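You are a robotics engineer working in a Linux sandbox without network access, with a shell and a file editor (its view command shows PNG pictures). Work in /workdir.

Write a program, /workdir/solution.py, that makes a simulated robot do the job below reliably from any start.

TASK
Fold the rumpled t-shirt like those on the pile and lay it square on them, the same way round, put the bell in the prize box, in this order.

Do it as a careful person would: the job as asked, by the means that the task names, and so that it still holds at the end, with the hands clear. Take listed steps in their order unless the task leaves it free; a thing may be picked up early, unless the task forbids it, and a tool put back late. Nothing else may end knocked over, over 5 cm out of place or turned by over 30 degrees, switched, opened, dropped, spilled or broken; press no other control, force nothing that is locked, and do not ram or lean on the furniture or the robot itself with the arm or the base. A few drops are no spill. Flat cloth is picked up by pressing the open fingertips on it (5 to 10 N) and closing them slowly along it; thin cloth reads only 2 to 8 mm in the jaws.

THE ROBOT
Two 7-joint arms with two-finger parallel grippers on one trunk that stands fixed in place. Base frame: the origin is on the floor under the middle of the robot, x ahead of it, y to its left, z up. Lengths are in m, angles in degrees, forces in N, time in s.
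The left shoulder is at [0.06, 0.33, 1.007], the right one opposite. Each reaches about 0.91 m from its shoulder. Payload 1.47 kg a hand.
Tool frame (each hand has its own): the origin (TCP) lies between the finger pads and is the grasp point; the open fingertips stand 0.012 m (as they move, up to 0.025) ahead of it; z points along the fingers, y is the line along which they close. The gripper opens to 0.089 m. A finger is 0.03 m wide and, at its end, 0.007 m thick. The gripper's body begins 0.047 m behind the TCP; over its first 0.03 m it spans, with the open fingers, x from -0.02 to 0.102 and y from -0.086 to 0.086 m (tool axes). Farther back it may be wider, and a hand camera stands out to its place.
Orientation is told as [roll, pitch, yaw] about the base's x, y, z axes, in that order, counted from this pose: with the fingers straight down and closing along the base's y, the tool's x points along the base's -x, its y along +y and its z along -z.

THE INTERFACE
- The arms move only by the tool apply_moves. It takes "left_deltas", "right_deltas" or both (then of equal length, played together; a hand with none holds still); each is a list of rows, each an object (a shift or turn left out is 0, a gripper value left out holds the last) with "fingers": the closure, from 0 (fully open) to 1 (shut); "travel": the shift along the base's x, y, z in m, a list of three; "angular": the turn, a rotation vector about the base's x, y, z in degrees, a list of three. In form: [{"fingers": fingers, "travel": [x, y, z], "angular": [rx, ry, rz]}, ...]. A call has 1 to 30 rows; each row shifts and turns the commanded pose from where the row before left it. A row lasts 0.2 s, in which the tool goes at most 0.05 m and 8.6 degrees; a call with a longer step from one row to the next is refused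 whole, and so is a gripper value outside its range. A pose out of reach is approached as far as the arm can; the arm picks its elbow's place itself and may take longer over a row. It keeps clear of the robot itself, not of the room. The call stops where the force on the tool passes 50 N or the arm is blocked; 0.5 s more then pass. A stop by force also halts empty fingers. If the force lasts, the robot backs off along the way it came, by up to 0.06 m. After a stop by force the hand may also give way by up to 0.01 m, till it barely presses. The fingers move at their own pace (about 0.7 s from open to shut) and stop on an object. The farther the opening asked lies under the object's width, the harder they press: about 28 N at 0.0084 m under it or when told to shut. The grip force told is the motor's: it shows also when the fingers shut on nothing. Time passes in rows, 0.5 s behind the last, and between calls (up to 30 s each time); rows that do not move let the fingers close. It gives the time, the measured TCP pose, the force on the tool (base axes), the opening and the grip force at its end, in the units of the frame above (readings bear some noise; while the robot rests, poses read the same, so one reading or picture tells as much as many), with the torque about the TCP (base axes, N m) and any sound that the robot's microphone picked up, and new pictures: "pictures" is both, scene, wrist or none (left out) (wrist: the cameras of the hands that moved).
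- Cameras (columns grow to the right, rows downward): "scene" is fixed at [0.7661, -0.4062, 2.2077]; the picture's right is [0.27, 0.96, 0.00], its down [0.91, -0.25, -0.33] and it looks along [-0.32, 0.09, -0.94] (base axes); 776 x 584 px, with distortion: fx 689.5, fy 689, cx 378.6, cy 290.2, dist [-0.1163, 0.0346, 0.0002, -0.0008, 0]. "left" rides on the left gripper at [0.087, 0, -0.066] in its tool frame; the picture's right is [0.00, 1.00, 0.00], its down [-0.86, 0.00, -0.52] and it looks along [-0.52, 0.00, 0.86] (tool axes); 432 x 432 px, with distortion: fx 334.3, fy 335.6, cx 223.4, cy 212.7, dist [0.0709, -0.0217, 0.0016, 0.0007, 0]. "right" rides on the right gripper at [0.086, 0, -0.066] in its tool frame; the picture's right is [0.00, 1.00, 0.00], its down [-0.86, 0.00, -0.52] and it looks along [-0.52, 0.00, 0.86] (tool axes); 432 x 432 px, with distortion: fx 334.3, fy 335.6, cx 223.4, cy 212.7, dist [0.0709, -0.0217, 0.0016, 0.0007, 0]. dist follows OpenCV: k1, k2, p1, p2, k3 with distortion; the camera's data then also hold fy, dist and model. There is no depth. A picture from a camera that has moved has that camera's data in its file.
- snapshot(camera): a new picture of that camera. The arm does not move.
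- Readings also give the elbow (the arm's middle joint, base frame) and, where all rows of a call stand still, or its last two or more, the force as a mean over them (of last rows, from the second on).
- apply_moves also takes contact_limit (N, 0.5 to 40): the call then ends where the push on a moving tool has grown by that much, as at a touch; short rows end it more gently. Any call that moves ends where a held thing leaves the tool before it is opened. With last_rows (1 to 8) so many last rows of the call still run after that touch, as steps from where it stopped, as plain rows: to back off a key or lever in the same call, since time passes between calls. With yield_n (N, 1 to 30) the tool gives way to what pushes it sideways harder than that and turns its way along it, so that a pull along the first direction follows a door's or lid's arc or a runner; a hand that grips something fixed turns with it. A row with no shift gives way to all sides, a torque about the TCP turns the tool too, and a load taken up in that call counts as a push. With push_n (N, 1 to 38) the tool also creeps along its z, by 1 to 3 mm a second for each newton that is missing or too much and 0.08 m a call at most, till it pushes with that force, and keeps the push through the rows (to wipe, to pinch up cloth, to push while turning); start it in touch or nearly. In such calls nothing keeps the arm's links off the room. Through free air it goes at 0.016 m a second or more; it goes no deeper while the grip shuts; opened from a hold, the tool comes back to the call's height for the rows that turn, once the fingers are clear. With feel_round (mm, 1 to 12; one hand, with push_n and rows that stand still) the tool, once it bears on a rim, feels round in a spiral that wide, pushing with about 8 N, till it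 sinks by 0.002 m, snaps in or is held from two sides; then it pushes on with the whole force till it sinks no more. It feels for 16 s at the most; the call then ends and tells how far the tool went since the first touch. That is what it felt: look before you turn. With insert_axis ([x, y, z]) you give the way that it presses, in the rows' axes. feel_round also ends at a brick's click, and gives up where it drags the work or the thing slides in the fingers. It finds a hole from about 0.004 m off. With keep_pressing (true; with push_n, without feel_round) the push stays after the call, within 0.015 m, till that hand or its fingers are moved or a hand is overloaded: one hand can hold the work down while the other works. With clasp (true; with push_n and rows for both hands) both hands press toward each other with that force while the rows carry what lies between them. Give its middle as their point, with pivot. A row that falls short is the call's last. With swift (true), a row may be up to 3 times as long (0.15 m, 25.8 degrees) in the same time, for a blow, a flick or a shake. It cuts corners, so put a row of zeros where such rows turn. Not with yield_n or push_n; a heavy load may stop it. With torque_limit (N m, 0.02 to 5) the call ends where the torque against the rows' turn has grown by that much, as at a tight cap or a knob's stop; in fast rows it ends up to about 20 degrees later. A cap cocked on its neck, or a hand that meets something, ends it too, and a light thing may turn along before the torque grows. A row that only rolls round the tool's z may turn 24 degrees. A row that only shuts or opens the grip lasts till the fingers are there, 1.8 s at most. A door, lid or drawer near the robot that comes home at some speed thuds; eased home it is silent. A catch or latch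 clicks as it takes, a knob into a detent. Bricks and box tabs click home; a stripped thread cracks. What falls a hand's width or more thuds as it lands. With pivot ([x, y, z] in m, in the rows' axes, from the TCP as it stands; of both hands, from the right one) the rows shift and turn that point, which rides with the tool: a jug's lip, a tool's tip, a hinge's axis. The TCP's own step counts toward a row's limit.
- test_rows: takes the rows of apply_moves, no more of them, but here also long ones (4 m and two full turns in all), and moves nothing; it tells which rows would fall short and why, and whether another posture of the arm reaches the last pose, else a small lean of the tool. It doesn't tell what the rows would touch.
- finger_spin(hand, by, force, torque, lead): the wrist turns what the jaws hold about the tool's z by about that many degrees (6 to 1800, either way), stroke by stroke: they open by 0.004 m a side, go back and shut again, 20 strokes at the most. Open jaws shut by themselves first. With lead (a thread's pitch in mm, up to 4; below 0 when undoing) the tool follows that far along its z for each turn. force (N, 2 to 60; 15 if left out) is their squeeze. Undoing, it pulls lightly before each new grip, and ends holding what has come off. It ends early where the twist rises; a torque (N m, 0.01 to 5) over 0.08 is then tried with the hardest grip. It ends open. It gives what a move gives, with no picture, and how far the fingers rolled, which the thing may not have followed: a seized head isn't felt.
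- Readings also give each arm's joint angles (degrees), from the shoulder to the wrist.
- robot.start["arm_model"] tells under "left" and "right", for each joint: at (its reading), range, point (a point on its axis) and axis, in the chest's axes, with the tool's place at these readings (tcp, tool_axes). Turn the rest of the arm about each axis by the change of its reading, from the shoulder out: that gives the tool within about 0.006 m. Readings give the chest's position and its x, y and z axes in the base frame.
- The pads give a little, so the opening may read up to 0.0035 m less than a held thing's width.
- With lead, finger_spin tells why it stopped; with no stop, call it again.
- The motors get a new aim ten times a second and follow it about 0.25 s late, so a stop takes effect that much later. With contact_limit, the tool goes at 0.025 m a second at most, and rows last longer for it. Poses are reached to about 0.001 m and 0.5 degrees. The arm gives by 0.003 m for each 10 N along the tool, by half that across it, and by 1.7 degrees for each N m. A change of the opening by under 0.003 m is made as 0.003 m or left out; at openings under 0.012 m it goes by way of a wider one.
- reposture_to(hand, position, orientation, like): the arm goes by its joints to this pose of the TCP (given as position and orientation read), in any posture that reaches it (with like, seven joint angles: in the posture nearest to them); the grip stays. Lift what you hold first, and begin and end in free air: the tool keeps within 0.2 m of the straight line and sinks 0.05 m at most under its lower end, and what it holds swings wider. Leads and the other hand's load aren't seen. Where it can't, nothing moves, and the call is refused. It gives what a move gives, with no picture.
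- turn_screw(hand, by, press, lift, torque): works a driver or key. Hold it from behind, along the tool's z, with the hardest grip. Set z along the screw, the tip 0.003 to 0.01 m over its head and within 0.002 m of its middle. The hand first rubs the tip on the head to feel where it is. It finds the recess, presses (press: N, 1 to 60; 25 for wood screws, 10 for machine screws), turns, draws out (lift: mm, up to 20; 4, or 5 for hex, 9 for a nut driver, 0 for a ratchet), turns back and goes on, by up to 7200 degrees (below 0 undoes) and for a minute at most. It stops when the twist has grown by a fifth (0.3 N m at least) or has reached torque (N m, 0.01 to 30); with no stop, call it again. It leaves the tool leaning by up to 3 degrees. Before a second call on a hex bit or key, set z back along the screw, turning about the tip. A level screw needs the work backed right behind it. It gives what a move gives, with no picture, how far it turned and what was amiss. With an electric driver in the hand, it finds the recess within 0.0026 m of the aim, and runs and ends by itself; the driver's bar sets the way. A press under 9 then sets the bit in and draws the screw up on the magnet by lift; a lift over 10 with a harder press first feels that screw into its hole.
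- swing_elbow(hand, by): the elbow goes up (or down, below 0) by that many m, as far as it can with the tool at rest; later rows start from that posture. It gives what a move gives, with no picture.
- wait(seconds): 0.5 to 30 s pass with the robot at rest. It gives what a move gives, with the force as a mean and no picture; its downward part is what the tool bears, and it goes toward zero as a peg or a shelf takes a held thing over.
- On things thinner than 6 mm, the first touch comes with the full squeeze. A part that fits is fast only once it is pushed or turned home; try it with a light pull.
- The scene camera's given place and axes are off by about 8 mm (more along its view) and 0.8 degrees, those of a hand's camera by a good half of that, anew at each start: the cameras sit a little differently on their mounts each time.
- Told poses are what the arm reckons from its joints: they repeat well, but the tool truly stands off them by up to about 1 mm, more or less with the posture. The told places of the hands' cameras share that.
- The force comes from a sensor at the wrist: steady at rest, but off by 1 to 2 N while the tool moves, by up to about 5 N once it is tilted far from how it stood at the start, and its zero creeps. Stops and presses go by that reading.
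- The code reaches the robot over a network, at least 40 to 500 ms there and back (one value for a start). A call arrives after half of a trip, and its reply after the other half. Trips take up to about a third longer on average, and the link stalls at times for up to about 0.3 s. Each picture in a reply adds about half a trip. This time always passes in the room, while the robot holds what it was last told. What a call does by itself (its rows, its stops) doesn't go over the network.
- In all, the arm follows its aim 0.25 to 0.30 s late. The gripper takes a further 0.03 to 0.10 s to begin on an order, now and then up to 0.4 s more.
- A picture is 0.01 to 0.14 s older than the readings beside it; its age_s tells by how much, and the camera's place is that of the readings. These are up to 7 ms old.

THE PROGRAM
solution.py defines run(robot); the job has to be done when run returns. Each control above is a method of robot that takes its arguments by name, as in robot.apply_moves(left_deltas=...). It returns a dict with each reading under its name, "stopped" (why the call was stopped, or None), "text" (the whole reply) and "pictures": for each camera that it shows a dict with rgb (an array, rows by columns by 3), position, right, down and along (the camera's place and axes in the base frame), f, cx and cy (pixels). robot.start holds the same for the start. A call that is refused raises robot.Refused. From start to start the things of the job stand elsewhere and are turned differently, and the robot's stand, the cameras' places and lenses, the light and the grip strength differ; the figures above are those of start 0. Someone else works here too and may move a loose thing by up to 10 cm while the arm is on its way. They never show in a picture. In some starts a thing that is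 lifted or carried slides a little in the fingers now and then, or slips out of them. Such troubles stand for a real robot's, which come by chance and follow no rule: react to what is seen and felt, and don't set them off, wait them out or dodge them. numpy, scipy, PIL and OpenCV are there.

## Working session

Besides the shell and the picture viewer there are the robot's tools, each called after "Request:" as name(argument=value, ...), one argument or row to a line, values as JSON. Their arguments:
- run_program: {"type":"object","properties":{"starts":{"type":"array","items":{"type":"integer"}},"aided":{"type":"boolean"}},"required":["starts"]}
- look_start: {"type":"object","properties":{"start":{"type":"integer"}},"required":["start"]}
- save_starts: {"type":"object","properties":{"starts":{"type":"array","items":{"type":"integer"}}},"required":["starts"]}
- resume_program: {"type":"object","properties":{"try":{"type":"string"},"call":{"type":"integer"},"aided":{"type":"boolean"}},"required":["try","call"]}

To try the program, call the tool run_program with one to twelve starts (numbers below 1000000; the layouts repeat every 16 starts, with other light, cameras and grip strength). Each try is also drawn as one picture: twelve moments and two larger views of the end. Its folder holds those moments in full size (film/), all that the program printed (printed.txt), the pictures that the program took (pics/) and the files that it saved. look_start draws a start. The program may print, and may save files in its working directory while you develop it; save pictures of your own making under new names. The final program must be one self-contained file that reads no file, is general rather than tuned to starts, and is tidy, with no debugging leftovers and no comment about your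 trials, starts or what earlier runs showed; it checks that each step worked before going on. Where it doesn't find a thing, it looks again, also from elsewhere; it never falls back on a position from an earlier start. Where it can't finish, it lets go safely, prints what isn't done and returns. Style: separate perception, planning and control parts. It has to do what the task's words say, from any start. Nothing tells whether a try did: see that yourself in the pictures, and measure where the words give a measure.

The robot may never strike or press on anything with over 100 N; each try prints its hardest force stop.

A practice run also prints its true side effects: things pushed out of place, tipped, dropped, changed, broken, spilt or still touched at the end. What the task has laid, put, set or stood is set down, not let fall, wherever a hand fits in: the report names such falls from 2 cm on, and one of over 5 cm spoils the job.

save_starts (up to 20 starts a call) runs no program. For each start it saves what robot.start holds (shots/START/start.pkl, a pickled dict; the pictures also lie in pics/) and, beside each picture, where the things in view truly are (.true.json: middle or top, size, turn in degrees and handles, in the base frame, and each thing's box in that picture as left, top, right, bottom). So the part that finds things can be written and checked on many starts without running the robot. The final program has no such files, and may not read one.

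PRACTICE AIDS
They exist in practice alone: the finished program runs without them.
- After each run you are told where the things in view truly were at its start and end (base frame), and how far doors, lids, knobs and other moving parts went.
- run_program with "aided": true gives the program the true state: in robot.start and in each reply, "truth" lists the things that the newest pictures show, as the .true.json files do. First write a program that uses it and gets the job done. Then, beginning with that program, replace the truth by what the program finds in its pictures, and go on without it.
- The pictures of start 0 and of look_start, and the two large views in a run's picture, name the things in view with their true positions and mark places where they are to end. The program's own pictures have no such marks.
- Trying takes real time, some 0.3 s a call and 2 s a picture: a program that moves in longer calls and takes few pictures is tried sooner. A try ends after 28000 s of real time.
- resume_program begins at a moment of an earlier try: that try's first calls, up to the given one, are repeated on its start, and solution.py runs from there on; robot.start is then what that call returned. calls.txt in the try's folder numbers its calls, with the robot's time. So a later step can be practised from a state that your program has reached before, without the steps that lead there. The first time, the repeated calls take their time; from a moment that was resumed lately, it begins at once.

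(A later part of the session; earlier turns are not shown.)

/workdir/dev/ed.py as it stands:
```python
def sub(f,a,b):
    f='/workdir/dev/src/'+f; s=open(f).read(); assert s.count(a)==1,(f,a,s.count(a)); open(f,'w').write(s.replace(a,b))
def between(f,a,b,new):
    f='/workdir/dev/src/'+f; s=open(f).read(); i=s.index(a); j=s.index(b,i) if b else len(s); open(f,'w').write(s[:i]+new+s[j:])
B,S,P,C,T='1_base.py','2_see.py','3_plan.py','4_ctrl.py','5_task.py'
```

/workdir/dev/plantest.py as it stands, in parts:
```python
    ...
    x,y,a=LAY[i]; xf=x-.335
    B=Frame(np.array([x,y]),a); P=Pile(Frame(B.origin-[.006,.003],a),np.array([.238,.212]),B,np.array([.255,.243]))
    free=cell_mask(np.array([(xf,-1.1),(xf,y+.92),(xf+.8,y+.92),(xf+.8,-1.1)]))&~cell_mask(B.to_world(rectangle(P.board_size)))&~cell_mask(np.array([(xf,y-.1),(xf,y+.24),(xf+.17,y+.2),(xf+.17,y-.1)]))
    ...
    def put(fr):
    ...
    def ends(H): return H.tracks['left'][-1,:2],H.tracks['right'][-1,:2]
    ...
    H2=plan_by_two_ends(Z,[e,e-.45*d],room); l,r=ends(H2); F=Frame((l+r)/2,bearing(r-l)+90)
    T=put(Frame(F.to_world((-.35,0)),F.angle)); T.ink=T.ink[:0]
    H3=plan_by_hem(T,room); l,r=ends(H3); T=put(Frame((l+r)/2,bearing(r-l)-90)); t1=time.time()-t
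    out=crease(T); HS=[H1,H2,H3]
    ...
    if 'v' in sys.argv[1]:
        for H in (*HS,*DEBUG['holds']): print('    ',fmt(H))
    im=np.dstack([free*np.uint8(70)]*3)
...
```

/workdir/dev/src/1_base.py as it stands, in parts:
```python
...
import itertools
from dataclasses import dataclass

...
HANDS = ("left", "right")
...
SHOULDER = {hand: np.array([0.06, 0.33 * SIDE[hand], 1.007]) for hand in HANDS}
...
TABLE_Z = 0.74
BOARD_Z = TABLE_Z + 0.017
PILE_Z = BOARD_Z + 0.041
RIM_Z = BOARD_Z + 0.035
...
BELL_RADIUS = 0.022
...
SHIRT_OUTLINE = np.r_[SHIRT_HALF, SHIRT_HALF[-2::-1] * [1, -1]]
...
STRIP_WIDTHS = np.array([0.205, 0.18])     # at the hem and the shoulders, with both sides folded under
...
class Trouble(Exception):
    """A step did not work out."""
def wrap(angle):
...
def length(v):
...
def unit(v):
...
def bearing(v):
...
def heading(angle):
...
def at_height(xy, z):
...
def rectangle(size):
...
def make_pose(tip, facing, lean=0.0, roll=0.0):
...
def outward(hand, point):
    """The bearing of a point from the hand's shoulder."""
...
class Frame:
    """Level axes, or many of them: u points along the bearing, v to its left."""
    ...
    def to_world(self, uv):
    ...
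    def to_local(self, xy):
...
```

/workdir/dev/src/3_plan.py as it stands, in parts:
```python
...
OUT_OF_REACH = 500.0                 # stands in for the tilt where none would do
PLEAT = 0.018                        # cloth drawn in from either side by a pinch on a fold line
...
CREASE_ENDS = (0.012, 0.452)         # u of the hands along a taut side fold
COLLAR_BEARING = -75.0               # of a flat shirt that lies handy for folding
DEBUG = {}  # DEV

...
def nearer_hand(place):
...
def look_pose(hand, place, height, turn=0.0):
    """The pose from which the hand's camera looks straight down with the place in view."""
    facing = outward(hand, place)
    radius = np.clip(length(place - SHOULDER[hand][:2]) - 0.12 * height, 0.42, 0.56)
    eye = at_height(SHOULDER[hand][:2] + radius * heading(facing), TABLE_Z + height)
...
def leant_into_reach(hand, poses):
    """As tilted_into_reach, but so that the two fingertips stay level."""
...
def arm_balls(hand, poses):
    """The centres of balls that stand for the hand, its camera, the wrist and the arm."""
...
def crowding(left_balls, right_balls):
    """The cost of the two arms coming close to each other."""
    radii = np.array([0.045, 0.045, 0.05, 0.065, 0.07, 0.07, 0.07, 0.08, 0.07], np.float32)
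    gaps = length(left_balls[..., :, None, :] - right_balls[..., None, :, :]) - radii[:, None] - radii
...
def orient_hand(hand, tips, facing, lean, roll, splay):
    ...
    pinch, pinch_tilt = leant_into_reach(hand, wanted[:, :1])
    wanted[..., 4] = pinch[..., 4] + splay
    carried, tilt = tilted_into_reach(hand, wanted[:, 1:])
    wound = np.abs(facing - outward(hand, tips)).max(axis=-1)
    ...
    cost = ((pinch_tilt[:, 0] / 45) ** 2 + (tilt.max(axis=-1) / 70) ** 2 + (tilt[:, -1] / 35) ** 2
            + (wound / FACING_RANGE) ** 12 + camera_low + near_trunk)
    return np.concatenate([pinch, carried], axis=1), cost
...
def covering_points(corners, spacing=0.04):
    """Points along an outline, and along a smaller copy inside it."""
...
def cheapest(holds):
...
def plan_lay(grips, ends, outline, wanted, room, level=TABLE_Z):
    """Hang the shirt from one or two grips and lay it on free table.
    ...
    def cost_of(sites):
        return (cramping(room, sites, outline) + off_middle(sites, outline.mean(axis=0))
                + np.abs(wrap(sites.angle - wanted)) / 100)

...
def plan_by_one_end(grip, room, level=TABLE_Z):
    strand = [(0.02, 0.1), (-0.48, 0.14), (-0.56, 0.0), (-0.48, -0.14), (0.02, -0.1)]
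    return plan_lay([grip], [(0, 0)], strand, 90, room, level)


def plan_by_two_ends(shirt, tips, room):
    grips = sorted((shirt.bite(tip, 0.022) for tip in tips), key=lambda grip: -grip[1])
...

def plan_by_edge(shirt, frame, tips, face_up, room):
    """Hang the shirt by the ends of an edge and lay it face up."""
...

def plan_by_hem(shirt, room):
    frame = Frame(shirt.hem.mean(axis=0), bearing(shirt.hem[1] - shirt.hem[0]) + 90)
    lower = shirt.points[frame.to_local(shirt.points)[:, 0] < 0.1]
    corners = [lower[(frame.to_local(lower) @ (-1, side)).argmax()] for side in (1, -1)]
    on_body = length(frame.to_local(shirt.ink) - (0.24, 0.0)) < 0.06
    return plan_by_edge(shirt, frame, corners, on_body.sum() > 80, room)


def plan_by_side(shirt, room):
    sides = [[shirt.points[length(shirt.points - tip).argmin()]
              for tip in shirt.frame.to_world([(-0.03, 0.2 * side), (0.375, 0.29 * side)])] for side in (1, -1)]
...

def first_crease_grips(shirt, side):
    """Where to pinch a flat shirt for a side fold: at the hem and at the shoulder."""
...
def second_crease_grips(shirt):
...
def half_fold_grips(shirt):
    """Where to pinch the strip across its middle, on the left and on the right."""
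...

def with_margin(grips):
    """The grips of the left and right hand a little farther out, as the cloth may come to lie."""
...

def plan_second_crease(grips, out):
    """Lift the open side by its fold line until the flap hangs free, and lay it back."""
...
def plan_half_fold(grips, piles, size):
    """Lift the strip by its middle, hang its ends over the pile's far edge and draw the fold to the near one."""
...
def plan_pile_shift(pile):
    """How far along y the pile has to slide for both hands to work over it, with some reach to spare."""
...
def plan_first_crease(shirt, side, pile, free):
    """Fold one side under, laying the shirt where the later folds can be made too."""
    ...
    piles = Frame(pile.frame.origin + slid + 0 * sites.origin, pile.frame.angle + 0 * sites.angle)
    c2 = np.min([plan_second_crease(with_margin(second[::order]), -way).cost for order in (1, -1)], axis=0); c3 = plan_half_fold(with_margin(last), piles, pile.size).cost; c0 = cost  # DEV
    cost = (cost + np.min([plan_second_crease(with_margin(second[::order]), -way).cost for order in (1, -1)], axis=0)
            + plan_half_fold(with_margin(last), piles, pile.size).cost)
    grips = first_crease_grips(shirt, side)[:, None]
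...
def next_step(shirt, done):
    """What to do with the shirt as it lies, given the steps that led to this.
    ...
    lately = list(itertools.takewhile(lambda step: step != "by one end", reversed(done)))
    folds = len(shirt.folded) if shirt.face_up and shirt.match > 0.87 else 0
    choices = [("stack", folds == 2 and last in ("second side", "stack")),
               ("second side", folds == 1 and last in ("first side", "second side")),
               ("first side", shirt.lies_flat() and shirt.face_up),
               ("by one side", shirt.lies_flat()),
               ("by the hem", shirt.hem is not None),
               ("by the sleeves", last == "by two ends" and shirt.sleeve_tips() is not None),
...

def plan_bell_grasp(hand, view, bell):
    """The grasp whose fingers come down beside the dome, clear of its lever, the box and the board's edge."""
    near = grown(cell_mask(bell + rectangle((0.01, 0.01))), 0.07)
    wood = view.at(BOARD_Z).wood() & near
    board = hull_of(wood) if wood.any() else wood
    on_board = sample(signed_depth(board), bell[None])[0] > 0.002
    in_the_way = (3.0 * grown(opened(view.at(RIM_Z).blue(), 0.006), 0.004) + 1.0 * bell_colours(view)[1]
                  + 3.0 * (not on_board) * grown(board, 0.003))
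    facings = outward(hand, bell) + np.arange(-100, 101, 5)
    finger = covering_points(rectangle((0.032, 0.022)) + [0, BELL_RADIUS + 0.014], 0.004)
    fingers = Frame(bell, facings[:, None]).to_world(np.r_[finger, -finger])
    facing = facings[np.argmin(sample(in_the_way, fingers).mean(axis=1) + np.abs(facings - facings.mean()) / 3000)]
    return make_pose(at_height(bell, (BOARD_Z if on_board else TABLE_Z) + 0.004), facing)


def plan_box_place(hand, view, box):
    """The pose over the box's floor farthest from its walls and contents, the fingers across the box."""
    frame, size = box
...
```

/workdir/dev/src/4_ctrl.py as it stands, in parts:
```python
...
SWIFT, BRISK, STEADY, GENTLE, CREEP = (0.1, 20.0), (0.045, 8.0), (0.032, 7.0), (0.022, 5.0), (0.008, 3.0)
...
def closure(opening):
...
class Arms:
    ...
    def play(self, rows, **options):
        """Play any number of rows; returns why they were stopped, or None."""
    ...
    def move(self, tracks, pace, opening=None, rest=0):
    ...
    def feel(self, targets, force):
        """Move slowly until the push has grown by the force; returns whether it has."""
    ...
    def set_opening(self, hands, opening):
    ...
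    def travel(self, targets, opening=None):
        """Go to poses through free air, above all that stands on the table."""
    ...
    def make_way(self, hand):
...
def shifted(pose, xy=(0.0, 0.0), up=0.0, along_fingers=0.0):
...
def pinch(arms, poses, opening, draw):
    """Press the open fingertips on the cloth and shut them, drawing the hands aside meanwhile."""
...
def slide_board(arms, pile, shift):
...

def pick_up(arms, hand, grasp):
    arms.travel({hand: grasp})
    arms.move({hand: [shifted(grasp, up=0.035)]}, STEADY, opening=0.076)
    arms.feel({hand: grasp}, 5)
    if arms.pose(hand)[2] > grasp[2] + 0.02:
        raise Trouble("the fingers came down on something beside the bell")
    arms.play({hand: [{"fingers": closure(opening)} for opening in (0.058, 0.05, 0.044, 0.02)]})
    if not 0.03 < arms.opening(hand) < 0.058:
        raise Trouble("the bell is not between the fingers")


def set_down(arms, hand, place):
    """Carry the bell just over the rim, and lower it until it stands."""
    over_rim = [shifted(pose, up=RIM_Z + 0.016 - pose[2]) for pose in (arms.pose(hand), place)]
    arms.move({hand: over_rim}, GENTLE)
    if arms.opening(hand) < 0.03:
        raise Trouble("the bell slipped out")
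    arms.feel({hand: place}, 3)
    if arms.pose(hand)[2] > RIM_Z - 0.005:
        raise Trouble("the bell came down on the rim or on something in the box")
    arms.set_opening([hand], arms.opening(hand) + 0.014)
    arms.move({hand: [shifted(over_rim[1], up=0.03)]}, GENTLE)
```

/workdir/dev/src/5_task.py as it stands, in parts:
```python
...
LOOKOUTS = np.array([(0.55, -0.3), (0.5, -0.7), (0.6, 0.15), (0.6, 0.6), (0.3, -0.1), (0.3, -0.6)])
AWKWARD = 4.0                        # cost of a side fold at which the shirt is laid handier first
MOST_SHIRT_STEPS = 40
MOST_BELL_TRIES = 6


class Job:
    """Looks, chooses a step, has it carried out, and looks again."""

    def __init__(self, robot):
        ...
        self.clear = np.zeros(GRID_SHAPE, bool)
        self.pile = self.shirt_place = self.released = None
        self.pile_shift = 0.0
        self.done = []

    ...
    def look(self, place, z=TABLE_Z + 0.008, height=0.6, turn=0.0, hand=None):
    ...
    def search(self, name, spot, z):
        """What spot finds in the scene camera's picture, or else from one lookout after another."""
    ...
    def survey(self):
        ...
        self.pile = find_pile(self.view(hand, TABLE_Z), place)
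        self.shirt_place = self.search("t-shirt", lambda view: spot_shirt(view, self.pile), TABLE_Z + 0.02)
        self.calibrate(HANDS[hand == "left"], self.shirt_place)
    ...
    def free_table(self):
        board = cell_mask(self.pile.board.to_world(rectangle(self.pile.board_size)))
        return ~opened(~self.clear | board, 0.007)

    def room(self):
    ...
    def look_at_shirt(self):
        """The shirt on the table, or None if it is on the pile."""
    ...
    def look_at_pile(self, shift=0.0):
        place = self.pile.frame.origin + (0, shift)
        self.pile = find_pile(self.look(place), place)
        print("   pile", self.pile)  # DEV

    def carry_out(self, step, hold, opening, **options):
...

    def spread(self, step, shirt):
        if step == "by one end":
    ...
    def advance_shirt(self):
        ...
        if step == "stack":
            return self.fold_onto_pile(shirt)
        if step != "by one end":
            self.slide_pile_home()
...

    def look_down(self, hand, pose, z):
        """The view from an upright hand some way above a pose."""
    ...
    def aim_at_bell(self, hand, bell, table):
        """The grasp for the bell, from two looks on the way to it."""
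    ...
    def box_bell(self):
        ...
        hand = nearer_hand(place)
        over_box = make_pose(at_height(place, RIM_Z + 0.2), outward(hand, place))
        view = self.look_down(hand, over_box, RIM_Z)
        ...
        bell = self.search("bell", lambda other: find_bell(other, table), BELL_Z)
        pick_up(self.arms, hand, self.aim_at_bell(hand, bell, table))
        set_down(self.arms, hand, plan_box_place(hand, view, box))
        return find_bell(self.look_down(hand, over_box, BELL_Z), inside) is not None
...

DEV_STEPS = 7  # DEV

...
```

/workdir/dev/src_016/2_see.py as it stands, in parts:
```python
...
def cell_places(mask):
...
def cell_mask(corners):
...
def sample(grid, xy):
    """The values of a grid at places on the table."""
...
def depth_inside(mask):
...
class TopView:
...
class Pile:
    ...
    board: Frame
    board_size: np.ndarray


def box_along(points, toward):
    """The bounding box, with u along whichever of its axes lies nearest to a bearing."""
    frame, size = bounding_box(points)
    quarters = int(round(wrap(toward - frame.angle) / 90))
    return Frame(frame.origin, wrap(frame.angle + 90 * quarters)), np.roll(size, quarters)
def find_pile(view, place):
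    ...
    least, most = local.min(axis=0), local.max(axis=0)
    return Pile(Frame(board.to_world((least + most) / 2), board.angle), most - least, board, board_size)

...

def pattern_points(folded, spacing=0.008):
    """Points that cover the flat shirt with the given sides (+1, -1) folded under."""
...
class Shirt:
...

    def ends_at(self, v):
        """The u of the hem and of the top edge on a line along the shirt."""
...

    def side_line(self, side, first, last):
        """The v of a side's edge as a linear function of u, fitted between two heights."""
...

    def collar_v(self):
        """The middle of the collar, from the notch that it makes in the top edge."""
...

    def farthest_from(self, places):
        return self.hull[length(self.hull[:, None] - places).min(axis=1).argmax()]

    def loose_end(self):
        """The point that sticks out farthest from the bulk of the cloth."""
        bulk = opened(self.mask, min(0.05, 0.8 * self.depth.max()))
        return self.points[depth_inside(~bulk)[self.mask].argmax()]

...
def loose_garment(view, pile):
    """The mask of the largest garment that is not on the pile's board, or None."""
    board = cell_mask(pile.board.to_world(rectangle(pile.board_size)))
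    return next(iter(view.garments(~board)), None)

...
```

```bash
cd /workdir/dev; cat >> lib.py <<'EOF'
def why(H):
    out=''
    for h,t in sorted(H.tracks.items()):
        out+=f"      {h[0]} "+' '.join(f'({p[0]:.2f},{p[1]:.2f};{p[3]-outward(h,p):.0f},{p[4]:.0f},{p[5]:.0f})' for p in t[[0,min(4,len(t)-3),-1]])
    if len(H.tracks)==2:
        R=np.array([0.045,0.045,0.05,0.065,0.07,0.07,0.07,0.08,0.07]); a,b=(arm_balls(h,H.tracks[h]) for h in HANDS)
        g=length(a[:,:,None]-b[:,None])-R[:,None]-R
        out+='  gaps '+' '.join(f'{x.min()*1000:.0f}:{x.argmin()//9}{x.argmin()%9}' for x in g)
    return out+f' c={H.cost:.1f}'
EOF
sed -i "s/print('    ',fmt(H))/print(why(H))/; s/for H in (\*HS,\*DEBUG\['holds'\]): print/for H in (HS[2],*DEBUG['holds']): print/" plantest.py
(timeout 550 python3 plantest.py v 0 2 > /tmp/a.txt &  timeout 550 python3 plantest.py v 4 12 7; wait; cat /tmp/a.txt); python3 - <<'EOF'
exec(open('/workdir/dev/lib.py').read())
m=start(0)['arm_model']['left']; print({k:(v if k!='joints' else [(j['range']) for j in v]) for k,v in m.items()})
EOF
```

```text
4 (0.554, -0.111) slid 0.0 dir90,0 [1.2 1.2 3.3] th165 sd1 35.2 ->-50 [ 2.3 27.   0.3  5.6] 8 14
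      l (0.34,0.44;83,0,0) (0.29,0.54;32,0,-0) (0.81,0.40;69,3,-8)      r (0.41,0.15;50,0,0) (0.22,0.26;-1,20,0) (0.73,0.12;41,17,-15)  gaps 143:01 143:01 113:73 78:71 48:71 166:01 163:41 c=3.3
      l (0.73,0.21;0,0,0) (0.18,0.28;153,0,0) (0.47,0.52;105,-0,-0)      r (0.33,0.28;-76,0,0) (0.46,-0.06;96,-0,-0) (0.75,0.18;93,-2,-41)  gaps -23:73 35:73 196:73 280:01 290:01 290:01 292:01 c=35.2
      l (0.33,0.41;-66,0,0) (0.45,0.51;-74,0,0) (0.35,0.42;-67,-0,-0)      r (0.62,0.07;-86,0,0) (0.73,0.17;-87,2,33) (0.63,0.08;-86,-0,-0)  gaps 290:10 291:10 290:10 290:10 c=0.2
      l (0.59,0.32;41,-12,0) (0.70,-0.05;127,-19,-52) (0.44,-0.08;143,-19,-40)      r (0.52,0.27;-12,36,0) (0.71,-0.15;80,43,-52) (0.45,-0.18;74,43,-40)  gaps 31:01 55:01 59:01 63:01 67:01 67:01 67:01 67:01 67:01 c=2.2
12 (0.601, -0.248) slid 0.0 dir90,0 [0.7 0.4 2. ] th165 sd1 10.4 ->90 [2.1 1.9 0.  6.4] 8 13
      l (0.38,0.30;110,0,0) (0.29,0.42;53,0,-0) (0.81,0.28;78,2,-8)      r (0.45,0.01;62,0,0) (0.22,0.14;3,3,-0) (0.73,0.00;48,5,-6)  gaps 143:01 143:01 143:01 135:71 99:71 144:01 150:01 c=2.0
      l (0.33,0.16;22,0,0) (0.70,0.45;-101,-2,9) (0.32,0.45;-115,0,0)      r (0.73,0.09;-42,26,0) (0.70,0.01;-118,10,31) (0.32,0.01;-143,26,-0)  gaps 85:35 124:14 161:13 211:13 225:53 168:43 163:43 c=10.4
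      l (0.50,0.45;74,0,0) (0.34,0.45;67,0,0) (0.48,0.45;74,0,0)      r (0.50,0.01;52,0,0) (0.34,0.01;40,0,-0) (0.48,0.01;51,-0,0)  gaps 290:41 277:83 287:41 289:41 c=0.0
      l (0.36,0.24;17,20,0) (0.75,-0.20;-52,27,52) (0.49,-0.20;-39,27,40)      r (0.44,0.24;-56,-6,0) (0.75,-0.30;-92,-13,52) (0.49,-0.30;-94,-13,40)  gaps -10:10 4:10 19:10 23:10 26:10 26:10 26:10 26:10 26:10 c=13.8
7 (0.656, -0.419) slid 0.2 dir90,0 [0.5 0.1 1.5] th180 sd1 6.5 ->-60 [0.8 2.4 0.2 3.2] 5 10
      l (0.40,0.14;-46,0,0) (0.28,0.21;-61,0,0) (0.81,0.21;-81,2,11)      r (0.47,-0.15;80,0,0) (0.28,-0.08;41,-0,0) (0.81,-0.09;72,5,-16)  gaps 83:11 83:11 83:11 83:11 83:11 88:11 95:11 c=1.5
      l (0.78,-0.00;30,24,0) (0.23,0.26;142,24,0) (0.55,0.45;106,24,-0)      r (0.38,-0.04;-37,0,0) (0.45,-0.12;92,0,0) (0.77,0.07;91,-0,-26)  gaps 38:63 111:53 163:41 189:31 197:31 200:31 205:31 c=6.5
      l (0.40,0.36;-65,0,0) (0.54,0.44;-73,0,0) (0.42,0.37;-66,-0,-0)      r (0.62,-0.02;-89,0,0) (0.76,0.06;-89,0,22) (0.64,-0.01;-89,0,-0)  gaps 290:10 291:10 290:10 290:10 c=0.1
      l (0.64,0.23;39,-12,0) (0.80,-0.17;123,-23,-61) (0.54,-0.17;135,-19,-40)      r (0.56,0.19;-16,36,0) (0.80,-0.27;85,43,-52) (0.54,-0.27;82,43,-40)  gaps 31:01 50:01 59:01 63:01 74:01 68:01 67:01 67:01 67:01 c=1.6
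0 (0.554, -0.728) slid 0.38 dir90,0 [0.3 0.2 1.2] th-165 sd-1 11.8 ->-10 [0.3 5.1 0.4 6. ] 8 15
      l (0.34,-0.00;-26,0,0) (0.22,0.00;-11,-0,-0) (0.73,0.14;-59,0,0)      r (0.41,-0.29;-83,0,0) (0.29,-0.28;-88,0,0) (0.80,-0.15;-89,0,13)  gaps 143:10 143:10 143:10 143:10 143:10 143:10 144:10 c=1.2
      l (0.69,0.07;-141,0,0) (0.32,0.29;-1,-0,-0) (0.26,-0.08;54,-0,0)      r (0.33,-0.04;-32,0,0) (0.76,0.21;132,-35,-52) (0.69,-0.16;155,0,0)  gaps 113:63 179:11 196:11 210:11 169:14 91:37 92:37 c=11.8
      l (0.29,0.09;36,0,0) (0.26,-0.06;53,0,-0) (0.29,0.07;39,0,0)      r (0.72,0.02;-38,12,0) (0.70,-0.13;-27,12,-0) (0.72,-0.00;-37,12,-0)  gaps 119:36 59:37 107:36 115:36 c=0.1
      l (0.50,0.00;-64,36,0) (0.70,-0.30;-44,43,52) (0.44,-0.30;-29,43,40)      r (0.49,-0.09;-130,-12,0) (0.70,-0.40;-82,-19,52) (0.44,-0.40;-77,-19,40)  gaps 31:10 55:10 59:10 63:10 67:10 67:10 67:10 67:10 67:10 c=1.3
2 (0.607, -0.656) slid 0.36 dir90,0 [0.3 0.  1.2] th180 sd-1 11.4 ->-90 [8.  1.2 0.  2.1] 6 12
      l (0.36,0.08;-35,0,0) (0.24,0.13;-42,0,0) (0.77,0.13;-74,2,6)      r (0.43,-0.21;85,0,0) (0.24,-0.16;46,0,-0) (0.77,-0.17;77,1,-3)  gaps 83:11 83:11 83:11 83:11 83:11 83:11 87:11 c=1.2
      l (0.71,0.07;23,0,0) (0.66,0.13;109,-2,-6) (0.28,0.13;132,0,0)      r (0.33,0.06;-54,0,0) (0.66,-0.31;88,0,-1) (0.28,-0.31;85,-0,1)  gaps 33:73 104:63 213:51 272:01 293:01 290:01 290:01 c=11.4
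      l (0.46,0.13;-63,0,0) (0.30,0.13;-50,0,0) (0.44,0.13;-62,0,0)      r (0.46,-0.31;87,0,0) (0.30,-0.31;86,-0,0) (0.44,-0.31;87,0,0)  gaps 230:11 230:11 230:11 230:11 c=0.0
      l (0.40,-0.10;51,-12,0) (0.75,-0.25;131,-27,-63) (0.49,-0.25;144,-19,-40)      r (0.32,-0.10;-42,36,0) (0.76,-0.35;92,43,-52) (0.49,-0.35;94,43,-40)  gaps 31:01 55:01 59:01 63:01 80:01 73:01 67:01 67:01 67:01 c=2.4
{'at': [25.07, 11.35, 17.6, 96.92, -3.56, 72.42, -136.46], 'range': [[-175.0, 175.0], [-116.0, 118.0], [-175.0, 175.0], [-3.0, 181.0], [-175.0, 175.0], [-95.0, 178.0], [-175.0, 175.0]], 'point': [[0.06, 0.33, 0.0], [0.06, 0.33, 0.0], [0.1122, 0.3056, 0.2873], [0.15, 0.2704, 0.2774], [0.4073, 0.0334, 0.2468], [0.4073, 0.0334, 0.2468], [0.4623, -0.0187, 0.1497]], 'axis': [[0.0, 0.0, -1.0], [0.4238, 0.9058, 0.0], [-0.1783, 0.0834, -0.9804], [0.6725, 0.7377, -0.0595], [-0.6916, 0.655, 0.3044], [0.6875, 0.7261, -0.0004], [0.002, -0.0014, 1.0]], 'slides': [False, False, False, False, False, False, False], 'tcp': [0.462, -0.0185, -0.0001], 'tool_axes': [[-1.0, -0.0019, 0.002], [-0.0018, 1.0, 0.0014], [-0.002, 0.0014, -1.0]]}
```

```bash
cd /workdir/dev; cat > /tmp/e.py <<'EOF'
exec(open('/workdir/dev/ed.py').read())
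# planner
between(P,'def with_margin','def plan_second_crease','')
sub(P,'''    cost = (cost + np.min([plan_second_crease(with_margin(second[::order]), -way).cost for order in (1, -1)], axis=0)
            + plan_half_fold(with_margin(last), piles, pile.size).cost)''','''    cost = (cost + np.min([plan_second_crease(second[::order], -way).cost for order in (1, -1)], axis=0)
            + plan_half_fold(last, piles, pile.size).cost)''')
sub(P,'plan_second_crease(with_margin(second[::order]), -way)','plan_second_crease(second[::order], -way)')
sub(P,'plan_half_fold(with_margin(last), piles','plan_half_fold(last, piles')
sub(P,'''    wanted[..., 4] = pinch[..., 4] + splay
''','''    farther = tips[:, 0] + 0.02 * unit(tips[:, 0] - SHOULDER[hand])
    barely_reached = leant_into_reach(hand, make_pose(farther, facing[:, 0]))[1] >= OUT_OF_REACH
    wanted[..., 4] = pinch[..., 4] + splay
''')
sub(P,'+ camera_low + near_trunk)','+ 2.0 * barely_reached + camera_low + near_trunk)')
sub(P,'radii = np.array([0.045, 0.045, 0.05,','radii = np.array([0.038, 0.038, 0.05,')
sub(P,'strand, 90, room, level)','strand, -90, room, level)')
between(P,'def plan_by_edge','def first_crease_grips','''def plan_by_hem(shirt, room):
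    """Hang the shirt by the corners of its hem and lay it face up."""
    frame = Frame(shirt.hem.mean(axis=0), bearing(shirt.hem[1] - shirt.hem[0]) + 90)
    lower = shirt.points[frame.to_local(shirt.points)[:, 0] < 0.1]
    grips = np.array([shirt.bite(lower[(frame.to_local(lower) @ (-1, side)).argmax()], 0.03) for side in (1, -1)])
    face_up = np.sum(length(frame.to_local(shirt.ink) - (0.24, 0.0)) < 0.06) > 80
    return plan_lay(grips, frame.to_local(grips) * [1, 1 if face_up else -1], SHIRT_OUTLINE, COLLAR_BEARING, room)


''')
sub(P,'COLLAR_BEARING = -75.0 ','COLLAR_BEARING = -45.0 ')
sub(P,'''               ("by one side", shirt.lies_flat()),
''','')
sub(P,'''    folds = len(shirt.folded) if shirt.face_up and shirt.match > 0.87 else 0
    choices = [("stack", folds == 2 and last in ("second side", "stack")),''','''    folds = len(shirt.folded) if shirt.face_up and shirt.match > 0.87 else 0
    choices = [("stack", folds == 2 and last in ("second side", "stack") and shirt.is_even_strip()),''')
between(P,'def plan_bell_grasp','def plan_box_place','''def plan_bell_grasp(hand, view, bell):
    """The grasp whose fingers come down beside the dome, clear of its lever, the box and the board's edge."""
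    near = grown(cell_mask(bell + rectangle((0.01, 0.01))), 0.07)
    wood = view.at(BOARD_Z).wood() & near
    board = hull_of(wood) if wood.any() else wood
    on_board = sample(signed_depth(board), bell[None])[0] > 0.004
    in_the_way = (3.0 * grown(opened(view.at(RIM_Z).blue(), 0.006), 0.004) + 1.0 * bell_colours(view)[1]
                  + 3.0 * (not on_board) * grown(board, 0.005))
    turns, shifts = np.mgrid[-100:101:5, -0.006:0.007:0.003].reshape(2, -1)
    grasps = Frame(bell + shifts[:, None] * heading(outward(hand, bell) + turns), outward(hand, bell) + turns)
    finger = covering_points(rectangle((0.032, 0.022)) + [0, BELL_RADIUS + 0.014], 0.004)
    blocked = sample(in_the_way, grasps[:, None].to_world(np.r_[finger, -finger])).mean(axis=1)
    best = grasps[np.argmin(blocked + np.abs(turns) / 3000 + 10 * np.abs(shifts))]
    return make_pose(at_height(best.origin, (BOARD_Z if on_board else TABLE_Z) + GRASP_GAP), best.angle)


''')
sub(P,'DEBUG = {}','GRASP_GAP = 0.004                    # of the fingertips above what the bell stands on\nDEBUG = {}')
sub(P,'def plan_by_two_ends','''def plan_off_pile(view, pile, room, attempt):
    """Take a badly laid shirt off the pile: by a part on the table if there is one, else from the top."""
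    cloth = garment_near(view, pile.frame.origin)
    on_table = depth_inside(cloth & ~grown(pile.board_mask(), 0.025))
    if on_table.max() > 0.012 and attempt % 2 == 0:
        return plan_by_one_end(cell_places(on_table == on_table.max())[0], room)
    spot = [(0.0, 0.0), (0.07, 0.06), (0.07, -0.06), (-0.07, 0.06), (-0.07, -0.06)][attempt % 5]
    return plan_by_one_end(pile.frame.to_world(spot), room, PILE_Z + 0.008)


def plan_by_two_ends''')
# control
between(C,'def pick_up',None,'''def pick_up(arms, hand, grasp):
    """Grip the bell; returns how far it reaches below the fingertips."""
    arms.travel({hand: grasp})
    arms.move({hand: [shifted(grasp, up=0.035)]}, STEADY, opening=0.076)
    touched = arms.feel({hand: grasp}, 5)
    if arms.pose(hand)[2] > grasp[2] + 0.02:
        raise Trouble("the fingers came down on something beside the bell")
    arms.play({hand: [{"fingers": closure(opening), "travel": [0.0, 0.0, 0.0015 * touched]}
                      for opening in (0.058, 0.05, 0.044, 0.02)]})
    if not 0.03 < arms.opening(hand) < 0.058:
        raise Trouble("the bell is not between the fingers")
    return arms.pose(hand)[2] - grasp[2] + GRASP_GAP


def set_down(arms, hand, place, hang):
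    """Carry the bell just over the rim, and lower it until it stands."""
    over_rim = [shifted(pose, up=RIM_Z + 0.014 + hang - pose[2]) for pose in (arms.pose(hand), place)]
    for pose in over_rim:
        arms.move({hand: [pose]}, GENTLE)
        if arms.opening(hand) < 0.03:
            raise Trouble("the bell slipped out")
    arms.feel({hand: place}, 3)
    if arms.pose(hand)[2] - hang > RIM_Z - 0.008:
        raise Trouble("the bell came down on the rim or on something in the box")
    arms.set_opening([hand], arms.opening(hand) + 0.014)
    arms.move({hand: [shifted(over_rim[1], up=0.03)]}, GENTLE)
''')
# perception
sub(S,'''    board_size: np.ndarray

''','''    board_size: np.ndarray
    print_place: np.ndarray          # in the frame

    def board_mask(self):
        return cell_mask(self.board.to_world(rectangle(self.board_size)))

''')
between(S,'    return Pile(Frame(board.to_world','def pattern_points','''    frame = Frame(board.to_world((least + most) / 2), board.angle)
    return Pile(frame, most - least, board, board_size, np.median(frame.to_local(ink), axis=0))


def lies_square(view, pile):
    """Whether the pile's outline has kept its edges, with a print in its place on top."""
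    mask = garment_near(view, pile.frame.origin)
    local, ink = (pile.frame.to_local(points) for points in (cell_places(mask), ink_places(view, mask)))
    beyond = np.abs([local.min(axis=0), local.max(axis=0)]) - pile.size / 2
    print("VERDICT beyond", beyond.round(3).tolist(), "ink", len(ink), len(ink) and (np.median(ink, axis=0) - pile.print_place).round(3))  # DEV
    return beyond.max() < 0.016 and len(ink) > 150 and length(np.median(ink, axis=0) - pile.print_place) < 0.028


''')
sub(S,'    def ends_at(self, v):','''    def is_even_strip(self):
        """Whether the side folds run as planned, with the collar between them."""
        heights = np.linspace(0.03, 0.41, 20)
        edges = np.array([self.edge(side, heights) for side in (1, -1)])
        half_widths = np.interp(heights, (0.0, 0.45), STRIP_WIDTHS / 2)
        print("   strip", (1000 * (np.abs(edges) - half_widths)[:, ::3]).round().tolist(), round(self.collar_v(), 3), np.ptp(self.local[:, 0]).round(3))  # DEV
        return np.abs(np.abs(edges) - half_widths).max() < 0.018 and abs(self.collar_v()) < 0.018

    def ends_at(self, v):''')
between(S,'    def side_line','    def collar_v','''    def edge(self, side, heights):
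        """The v of a side's edge at these u."""
        return [side * (side * self.local[np.abs(self.local[:, 0] - u) < 0.003, 1]).max(initial=0) for u in heights]

    def side_line(self, side, first, last):
        """The v of a side's edge as a linear function of u, fitted between two heights."""
        heights = np.linspace(first, last, 20)
        return np.poly1d(np.polyfit(heights, self.edge(side, heights), 1))

''')
between(S,'    def farthest_from','    def loose_end','''    def farthest_from(self, places):
        return self.hull[length(self.hull[:, None] - places).min(axis=1).argmax()]

    def right_sleeve_tip(self):
        return self.points[length(self.local - (0.375, -0.29)).argmin()]

''')
sub(S,'''    board = cell_mask(pile.board.to_world(rectangle(pile.board_size)))
    return next(iter(view.garments(~board)), None)''','''    return next(iter(view.garments(~pile.board_mask())), None)''')
sub(B,'from dataclasses import dataclass','from dataclasses import dataclass, replace')
# task
sub(T,'''AWKWARD = 4.0                        # cost of a side fold at which the shirt is laid handier first
MOST_SHIRT_STEPS = 40
''','''AWKWARD = 14.0                       # cost of a fold at which the shirt is spread out anew instead
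HOME_TOLERANCE = 0.015
MOST_SHIRT_STEPS = 45
MOST_SHIRT_STEPS = 16  # DEV
STEPS_OF_A_ROUND = 12                # left at least, or a shirt that lies askew on the pile stays there
''')
sub(T,'''        board = cell_mask(self.pile.board.to_world(rectangle(self.pile.board_size)))
        return ~opened(~self.clear | board, 0.007)''','''        return ~opened(~self.clear | self.pile.board_mask(), 0.007)''')
sub(T,'''        self.pile = find_pile(self.look(place), place)
''','''        found = find_pile(self.look(place), place)
        self.pile = replace(self.pile, frame=found.frame, board=found.board)
''')
between(T,'    def spread(self','    def look_down','''    def hang_by_one_end(self, shirt, tip=None):
        """Start afresh, by the tip or else by an end far from the last grips and from the pile."""
        if tip is None:
            tip = shirt.farthest_from([*self.released, self.pile.frame.origin]) if self.done else shirt.loose_end()
        grip = shirt.bite(shirt.bite(tip, 0.045), 0.025)
        self.carry_out("by one end", plan_by_one_end(grip, self.room()), 0.06, pace=BRISK)

    def spread(self, step, shirt):
        if step == "by the hem":
            hold = plan_by_hem(shirt, self.room())
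        else:
            tips = shirt.corners(2) if step == "by two ends" else shirt.sleeve_tips()
            hold = plan_by_two_ends(shirt, tips, self.room())
        self.carry_out(step, within_reach(hold), 0.04, taut=True, pace=BRISK)

    def fold_first_side(self, shirt):
        holds = [plan_first_crease(shirt, side, self.pile, self.free_table()) for side in (1, -1)]
        print("   first side", {s: (d["site"].angle, np.round(d["costs"], 1).tolist()) for s, d in DEBUG.items()})  # DEV
        self.carry_out("first side", within_reach(min(holds, key=lambda hold: hold.cost)), 2 * PLEAT)

    def fold_second_side(self, shirt):
        points = second_crease_grips(shirt)
        out = heading(bearing(points[1] - points[0]) - 90 * shirt.folded[0])
        hold = cheapest(plan_second_crease(points[::order, None], out[None]) for order in (1, -1))
        self.carry_out("second side", within_reach(hold), 2 * PLEAT, draw=-PLEAT * out)

    def slide_pile(self, shift):
        before = self.pile.board.origin
        self.arms.make_way(nearer_hand(before))
        slide_board(self.arms, self.pile, shift)
        self.look_at_pile(shift)
        if abs(self.pile.board.origin[1] - before[1] - shift) > 0.025:
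            raise Trouble("the pile's board did not slide as far as it was pushed")

    def slide_pile_home(self):
        """Returns whether the pile's board stands where it was found."""
        if self.pile and abs(self.pile_home[1] - self.pile.board.origin[1]) > HOME_TOLERANCE:
            self.slide_pile(self.pile_home[1] - self.pile.board.origin[1])
            return abs(self.pile_home[1] - self.pile.board.origin[1]) <= HOME_TOLERANCE
        return True

    def fold_onto_pile(self, shirt):
        """Returns whether the shirt then lies square on the pile."""
        self.look_at_pile()
        shift = plan_pile_shift(self.pile)
        if shift:
            self.slide_pile(shift)
            shirt = self.look_at_shirt()
            if shirt is None or not shirt.is_even_strip():
                raise Trouble("the t-shirt no longer lies as it did")
        piles = Frame(self.pile.frame.origin[None], np.array([self.pile.frame.angle]))
        hold = plan_half_fold(half_fold_grips(shirt)[:, None], piles, self.pile.size)[0]
        self.carry_out("stack", within_reach(hold), 0.05, pace=GENTLE)
        return lies_square(self.look(self.pile.frame.origin, PILE_Z + 0.012), self.pile)

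    def advance_shirt(self):
        """Take the next step with the shirt; returns whether it is stacked."""
        shirt = self.look_at_shirt()
        if shirt is None:
            view = self.look(self.pile.frame.origin)
            hold = plan_off_pile(view, self.pile, self.room(), self.done.count("off the pile"))
            self.carry_out("off the pile", hold, 0.06)
            return False
        step = next_step(shirt, self.done)
        print("STEP", step, "match", round(shirt.match, 3), shirt.folded, shirt.face_up, shirt.whole, shirt.frame.origin.round(3), round(shirt.frame.angle), length(shirt.corners(3) - np.roll(shirt.corners(3), 1, 0)).round(3))  # DEV
        try:
            if step == "stack":
                return self.fold_onto_pile(shirt)
            if step == "by one end":
                self.hang_by_one_end(shirt)
                return False
            self.slide_pile_home()
            if step == "second side":
                self.fold_second_side(shirt)
            elif step == "first side":
                self.fold_first_side(shirt)
            else:
                self.spread(step, shirt)
        except Awkward:
            print("AWKWARD")  # DEV
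            self.hang_by_one_end(shirt, shirt.right_sleeve_tip() if step == "first side" else None)
        return False

''')
sub(T,'''

class Job:''','''

class Awkward(Exception):
    """The shirt lies where the hands cannot take the next step."""


def within_reach(hold):
    if hold.cost > AWKWARD:
        raise Awkward
    return hold


class Job:''')
sub(T,'''        self.pile = self.shirt_place = self.released = None
        self.pile_shift = 0.0
''','''        self.pile = self.pile_home = self.shirt_place = self.released = None
''')
sub(T,'''        self.shirt_place = self.search("t-shirt", lambda view''','''        self.pile_home = self.pile.board.origin
        self.shirt_place = self.search("t-shirt", lambda view''')
sub(T,'''        over_box = make_pose(at_height(place, RIM_Z + 0.2), outward(hand, place))''','''        facing = outward(hand, place)
        over_box = make_pose(at_height(place + 0.06 * heading(facing), RIM_Z + 0.2), facing)''')
sub(T,'''        pick_up(self.arms, hand, self.aim_at_bell(hand, bell, table))
        set_down(self.arms, hand, plan_box_place(hand, view, box))''','''        hang = pick_up(self.arms, hand, self.aim_at_bell(hand, bell, table))
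        set_down(self.arms, hand, plan_box_place(hand, view, box), hang)''')
between(T,'DEV_STEPS = 7','def run','')
sub(T,'STEPS_OF_A_ROUND = 12                # left at least, or a shirt that lies askew on the pile stays there\n','')
sub(T,'''                return self.fold_onto_pile(shirt)
''','''                return self.fold_onto_pile(shirt) or True  # DEV
                return self.fold_onto_pile(shirt)
''')
EOF
python3 /tmp/e.py; sed -i 's/np.array(\[.255,.243\]))/np.array([.255,.243]),np.zeros(2))/; s/ T.ink=T.ink\[:0\]/ T.ink=T.ink[:0] if "d" in sys.argv[1] else T.ink/' plantest.py; sed -i 's/R=np.array(\[0.045,0.045/R=np.array([0.038,0.038/' lib.py
(timeout 550 python3 plantest.py q 0 1 2 3 4 5 6 7 > /tmp/a.txt &  timeout 550 python3 plantest.py q 8 9 10 11 12 13 14 15; wait; cat /tmp/a.txt)
```

```text
8 (0.6, -0.55) slid 0.26 dir-90,0 [0.1 0.  1.6] th-180 sd1 289.0 ->50 [  0.2 288.8   0.    0. ] 5 10
9 (0.555, -0.314) slid 0.0 dir-90,0 [0.4 0.2 1.1] th120 sd1 27.9 ->40 [ 0.2 27.7  0.   0. ] 5 10
10 (0.647, -0.306) slid 0.06 dir-75,0 [0.5 0.3 2.4] th120 sd1 284.4 ->70 [  1.  283.3   0.    0.1] 5 10
11 (0.547, -0.365) slid 0.0 dir-90,0 [0.3 0.1 1. ] th120 sd1 39.3 ->40 [ 0.2 39.1  0.   0. ] 6 11
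12 (0.601, -0.248) slid 0.0 dir-90,0 [0.8 0.4 1.7] th135 sd1 76.3 ->70 [ 0.9 74.9  0.   0.5] 6 11
13 (0.646, -0.409) slid 0.16 dir-75,0 [0.4 0.1 2.5] th-180 sd1 197.0 ->70 [  0.9 196.1   0.    0.1] 6 11
14 (0.651, -0.323) slid 0.08 dir-75,0 [0.5 0.2 2.5] th120 sd1 284.4 ->50 [  0.5 283.9   0.    0. ] 6 11
15 (0.604, -0.245) slid 0.0 dir-90,0 [0.8 0.4 1.7] th135 sd1 76.5 ->70 [ 1.1 74.9  0.   0.5] 6 11
0 (0.554, -0.728) slid 0.38 dir-90,0 [0.5 0.2 1.4] th-180 sd1 363.1 ->20 [  0.5 362.5   0.1   0. ] 5 10
1 (0.6, -0.35) slid 0.06 dir-90,0 [0.3 0.1 1.5] th120 sd1 11.3 ->50 [ 0.2 11.   0.   0. ] 5 10
2 (0.607, -0.656) slid 0.36 dir-90,0 [0.1 0.  1.8] th-180 sd1 258.0 ->40 [  1.3 256.7   0.    0. ] 5 10
3 (0.548, -0.402) slid 0.04 dir-90,0 [0.2 0.  1.1] th120 sd1 39.3 ->40 [ 0.2 39.1  0.   0. ] 6 11
4 (0.554, -0.111) slid 0.0 dir-30,0 [1.4 2.1 1.5] th135 sd1 288.3 ->-10 [  5.6 281.4   0.6   0.7] 6 11
5 (0.545, -0.489) slid 0.12 dir-90,0 [0.1 0.  1.1] th120 sd1 39.4 ->50 [ 0.3 39.1  0.   0. ] 6 11
6 (0.555, -0.64) slid 0.3 dir-90,0 [0.1 0.  1.2] th-180 sd1 360.6 ->40 [  0.1 360.5   0.    0. ] 6 11
7 (0.656, -0.419) slid 0.2 dir-90,0 [0.3 0.1 2.5] th-180 sd1 197.0 ->-60 [  0.8 195.5   0.1   0.7] 6 11
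```

```bash
cd /workdir/dev; python3 - <<'EOF'
exec(open('/workdir/dev/ed.py').read())
sub(P,'+ np.abs(wrap(sites.angle - wanted)) / 100)','+ np.abs(wrap(sites.angle - wanted)) / 60)')
s=open('plantest.py').read()
s=s.replace("l,r=ends(H3); T=put(Frame((l+r)/2,bearing(r-l)-90)); t1","l,r=ends(H3); T=put(Frame((l+r)/2,bearing(r-l)+90*np.sign(T.frame.to_local(H3.tracks['left'][0,:2])[1])*(1 if len(T.ink) else -1))); t1")
open('plantest.py','w').write(s)
EOF
(timeout 550 python3 plantest.py q 0 1 2 3 4 5 6 7 > /tmp/a.txt &  timeout 550 python3 plantest.py q 8 9 10 11 12 13 14 15; wait; cat /tmp/a.txt); cat fake.py | head -60
```

```text
8 (0.6, -0.55) slid 0.26 dir-90,0 [0.1 0.  1.9] th0 sd1 0.7 ->50 [0.2 0.5 0.  0. ] 6 12
9 (0.555, -0.314) slid 0.0 dir-90,0 [0.4 0.2 1.2] th-60 sd-1 1.9 ->-60 [0.4 0.5 0.  0.9] 6 11
10 (0.647, -0.306) slid 0.06 dir-75,0 [0.6 0.3 2.5] th-60 sd-1 4.8 ->-70 [0.8 2.8 0.  1.2] 6 12
11 (0.547, -0.365) slid 0.0 dir-90,0 [0.3 0.1 1.1] th-60 sd-1 1.1 ->0 [0.  0.8 0.  0.2] 6 11
12 (0.601, -0.248) slid 0.0 dir-90,0 [0.8 0.4 1.7] th-45 sd-1 2.6 ->-70 [0.8 0.7 0.  1.1] 6 11
13 (0.646, -0.409) slid 0.16 dir-90,0 [0.4 0.1 2.8] th0 sd1 4.4 ->50 [0.4 4.  0.  0. ] 6 13
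14 (0.651, -0.323) slid 0.08 dir-75,0 [0.6 0.2 2.6] th-60 sd-1 4.8 ->-70 [0.9 2.8 0.  1.1] 7 15
15 (0.604, -0.245) slid 0.0 dir-90,0 [0.8 0.4 1.7] th-45 sd-1 2.6 ->-70 [0.8 0.7 0.  1.2] 9 18
0 (0.554, -0.728) slid 0.38 dir-90,0 [0.5 0.2 1.7] th0 sd1 1.0 ->0 [0.  0.6 0.  0.3] 6 12
1 (0.6, -0.35) slid 0.06 dir-90,0 [0.3 0.1 1.6] th-60 sd-1 2.5 ->-70 [0.7 0.4 0.  1.3] 6 11
2 (0.607, -0.656) slid 0.36 dir-90,0 [0.1 0.  2.1] th0 sd1 1.6 ->20 [0.4 1.1 0.2 0. ] 6 11
3 (0.548, -0.402) slid 0.04 dir-90,0 [0.2 0.  1.2] th-60 sd-1 0.8 ->0 [0.  0.6 0.  0.2] 6 11
4 (0.554, -0.111) slid 0.0 dir-90,0 [1.7 1.2 1.5] th-45 sd-1 10.6 ->-70 [1.3 3.2 0.  6.1] 6 11
5 (0.545, -0.489) slid 0.12 dir-90,0 [0.1 0.  1.2] th-60 sd-1 0.8 ->0 [0.  0.6 0.  0.2] 6 13
6 (0.555, -0.64) slid 0.3 dir-90,0 [0.1 0.  1.5] th0 sd1 0.7 ->40 [0.1 0.6 0.  0. ] 9 17
7 (0.656, -0.419) slid 0.2 dir-90,0 [0.3 0.1 2.8] th0 sd1 4.9 ->50 [0.9 3.9 0.  0. ] 9 17
# kinematic stand-in robot that shows a fixed top view; catches Python errors before a real run
exec(open('/workdir/dev/lib.py').read())
def texture(f,z=TABLE_Z+.008):
    v=TopView(load(f'/workdir/runs/{f}.png'),z); return img(v),grown(v.garments()[0],.004)
base=TopView(load(pics('/workdir/runs/013_start19','scene')[0]),TABLE_Z+.02,False); BG=img(base); BG[~base.seen]=(90,110,95); BG[:,480:780][70:420]=(90,110,95)
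STATES=[texture(f) for f in ['013_start19/pics/007_left','004_start3/pics/016_right','004_start3/pics/031_left','005_start3/pics/052_left','006_start3/pics/052_left','007_start3/pics/072_left','008_start3/pics/084_left']]
class Fake:
    class Refused(Exception): pass
    def __init__(s):
        s.start=start(3); s.r=dict(s.start); s.k=0; s.cams=s.start['pictures']; s.t=0
    def apply_moves(s,**kw):
        r=dict(s.r,stopped=None)
        for h in HANDS:
            rows=kw.get(h+'_deltas')
            if not rows: continue
            assert len(rows)<=30; json.dumps(rows); n=len(rows)
            p=np.array(r[h+'_position']); R=Rotation.from_euler('xyz',r[h+'_orientation'],degrees=True)
            for w in rows:
                k=3 if kw.get('swift') else 1
                assert length(np.array(w.get('travel',[0,0,0])))<=.05*k and length(np.array(w.get('angular',[0,0,0])))<=8.6*k
                p=p+w.get('travel',0); R=Rotation.from_rotvec(w.get('angular',[0,0,0]),degrees=True)*R
                if 'fingers' in w: r[h+'_width']=max(.003 if s.k<7 else .043,(1-w['fingers'])*.0887)
            r[h+'_position']=p.tolist(); r[h+'_orientation']=R.as_euler('xyz',degrees=True).tolist(); r[h+'_gripper_force']=20
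            r[h+'_joint angles']=[0]*6+[SIDE[h]*wrap(bearing(R.as_matrix()[:,1])+90-outward(h,p))]
        s.t+=n*.2+.8
        if kw.get('push_n'): s.k+=1
        s.r=r; return r
    def snapshot(s,camera):
        p=dict(s.cams[camera])
        if camera!='scene':
            R=Rotation.from_euler('xyz',s.r[camera+'_orientation'],degrees=True).as_matrix()*[-1,1,-1]
            p.update(position=s.r[camera+'_position']+R@[.087,0,-.066],right=R@[0,1,0],down=R@[-.857,0,-.515],along=R@[-.515,0,.857])
        T=BG.copy()
        if s.k<7: im,m=STATES[s.k]; T[m]=im[m]
        H,W=p['rgb'].shape[:2]; g=np.stack(np.meshgrid(np.arange(W),np.arange(H)),-1).astype(float)
        n=cv2.undistortPoints(g.reshape(-1,1,2),np.array([[p['f'],0,p['cx']],[0,p['fy'],p['cy']],[0,0,1]]),np.array(p['dist'],float)).reshape(-1,2)
        d=np.c_[n,np.ones(len(n))]@np.array([p['right'],p['down'],p['along']]); w=p['position']+d*((.76-p['position'][2])/d[:,2:])
        p['rgb']=cv2.remap(T,((w[:,:2]-GRID_ORIGIN)/CELL)[:,::-1].reshape(H,W,2).astype(np.float32),None,cv2.INTER_LINEAR)
        return {'pictures':{camera:p}}
MOST_BELL_TRIES=1; MOST_SHIRT_STEPS=9
F=Fake(); run(F); print('sim time',F.t); A=Arms(F); A.readings=F.r; let_go(A)
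```

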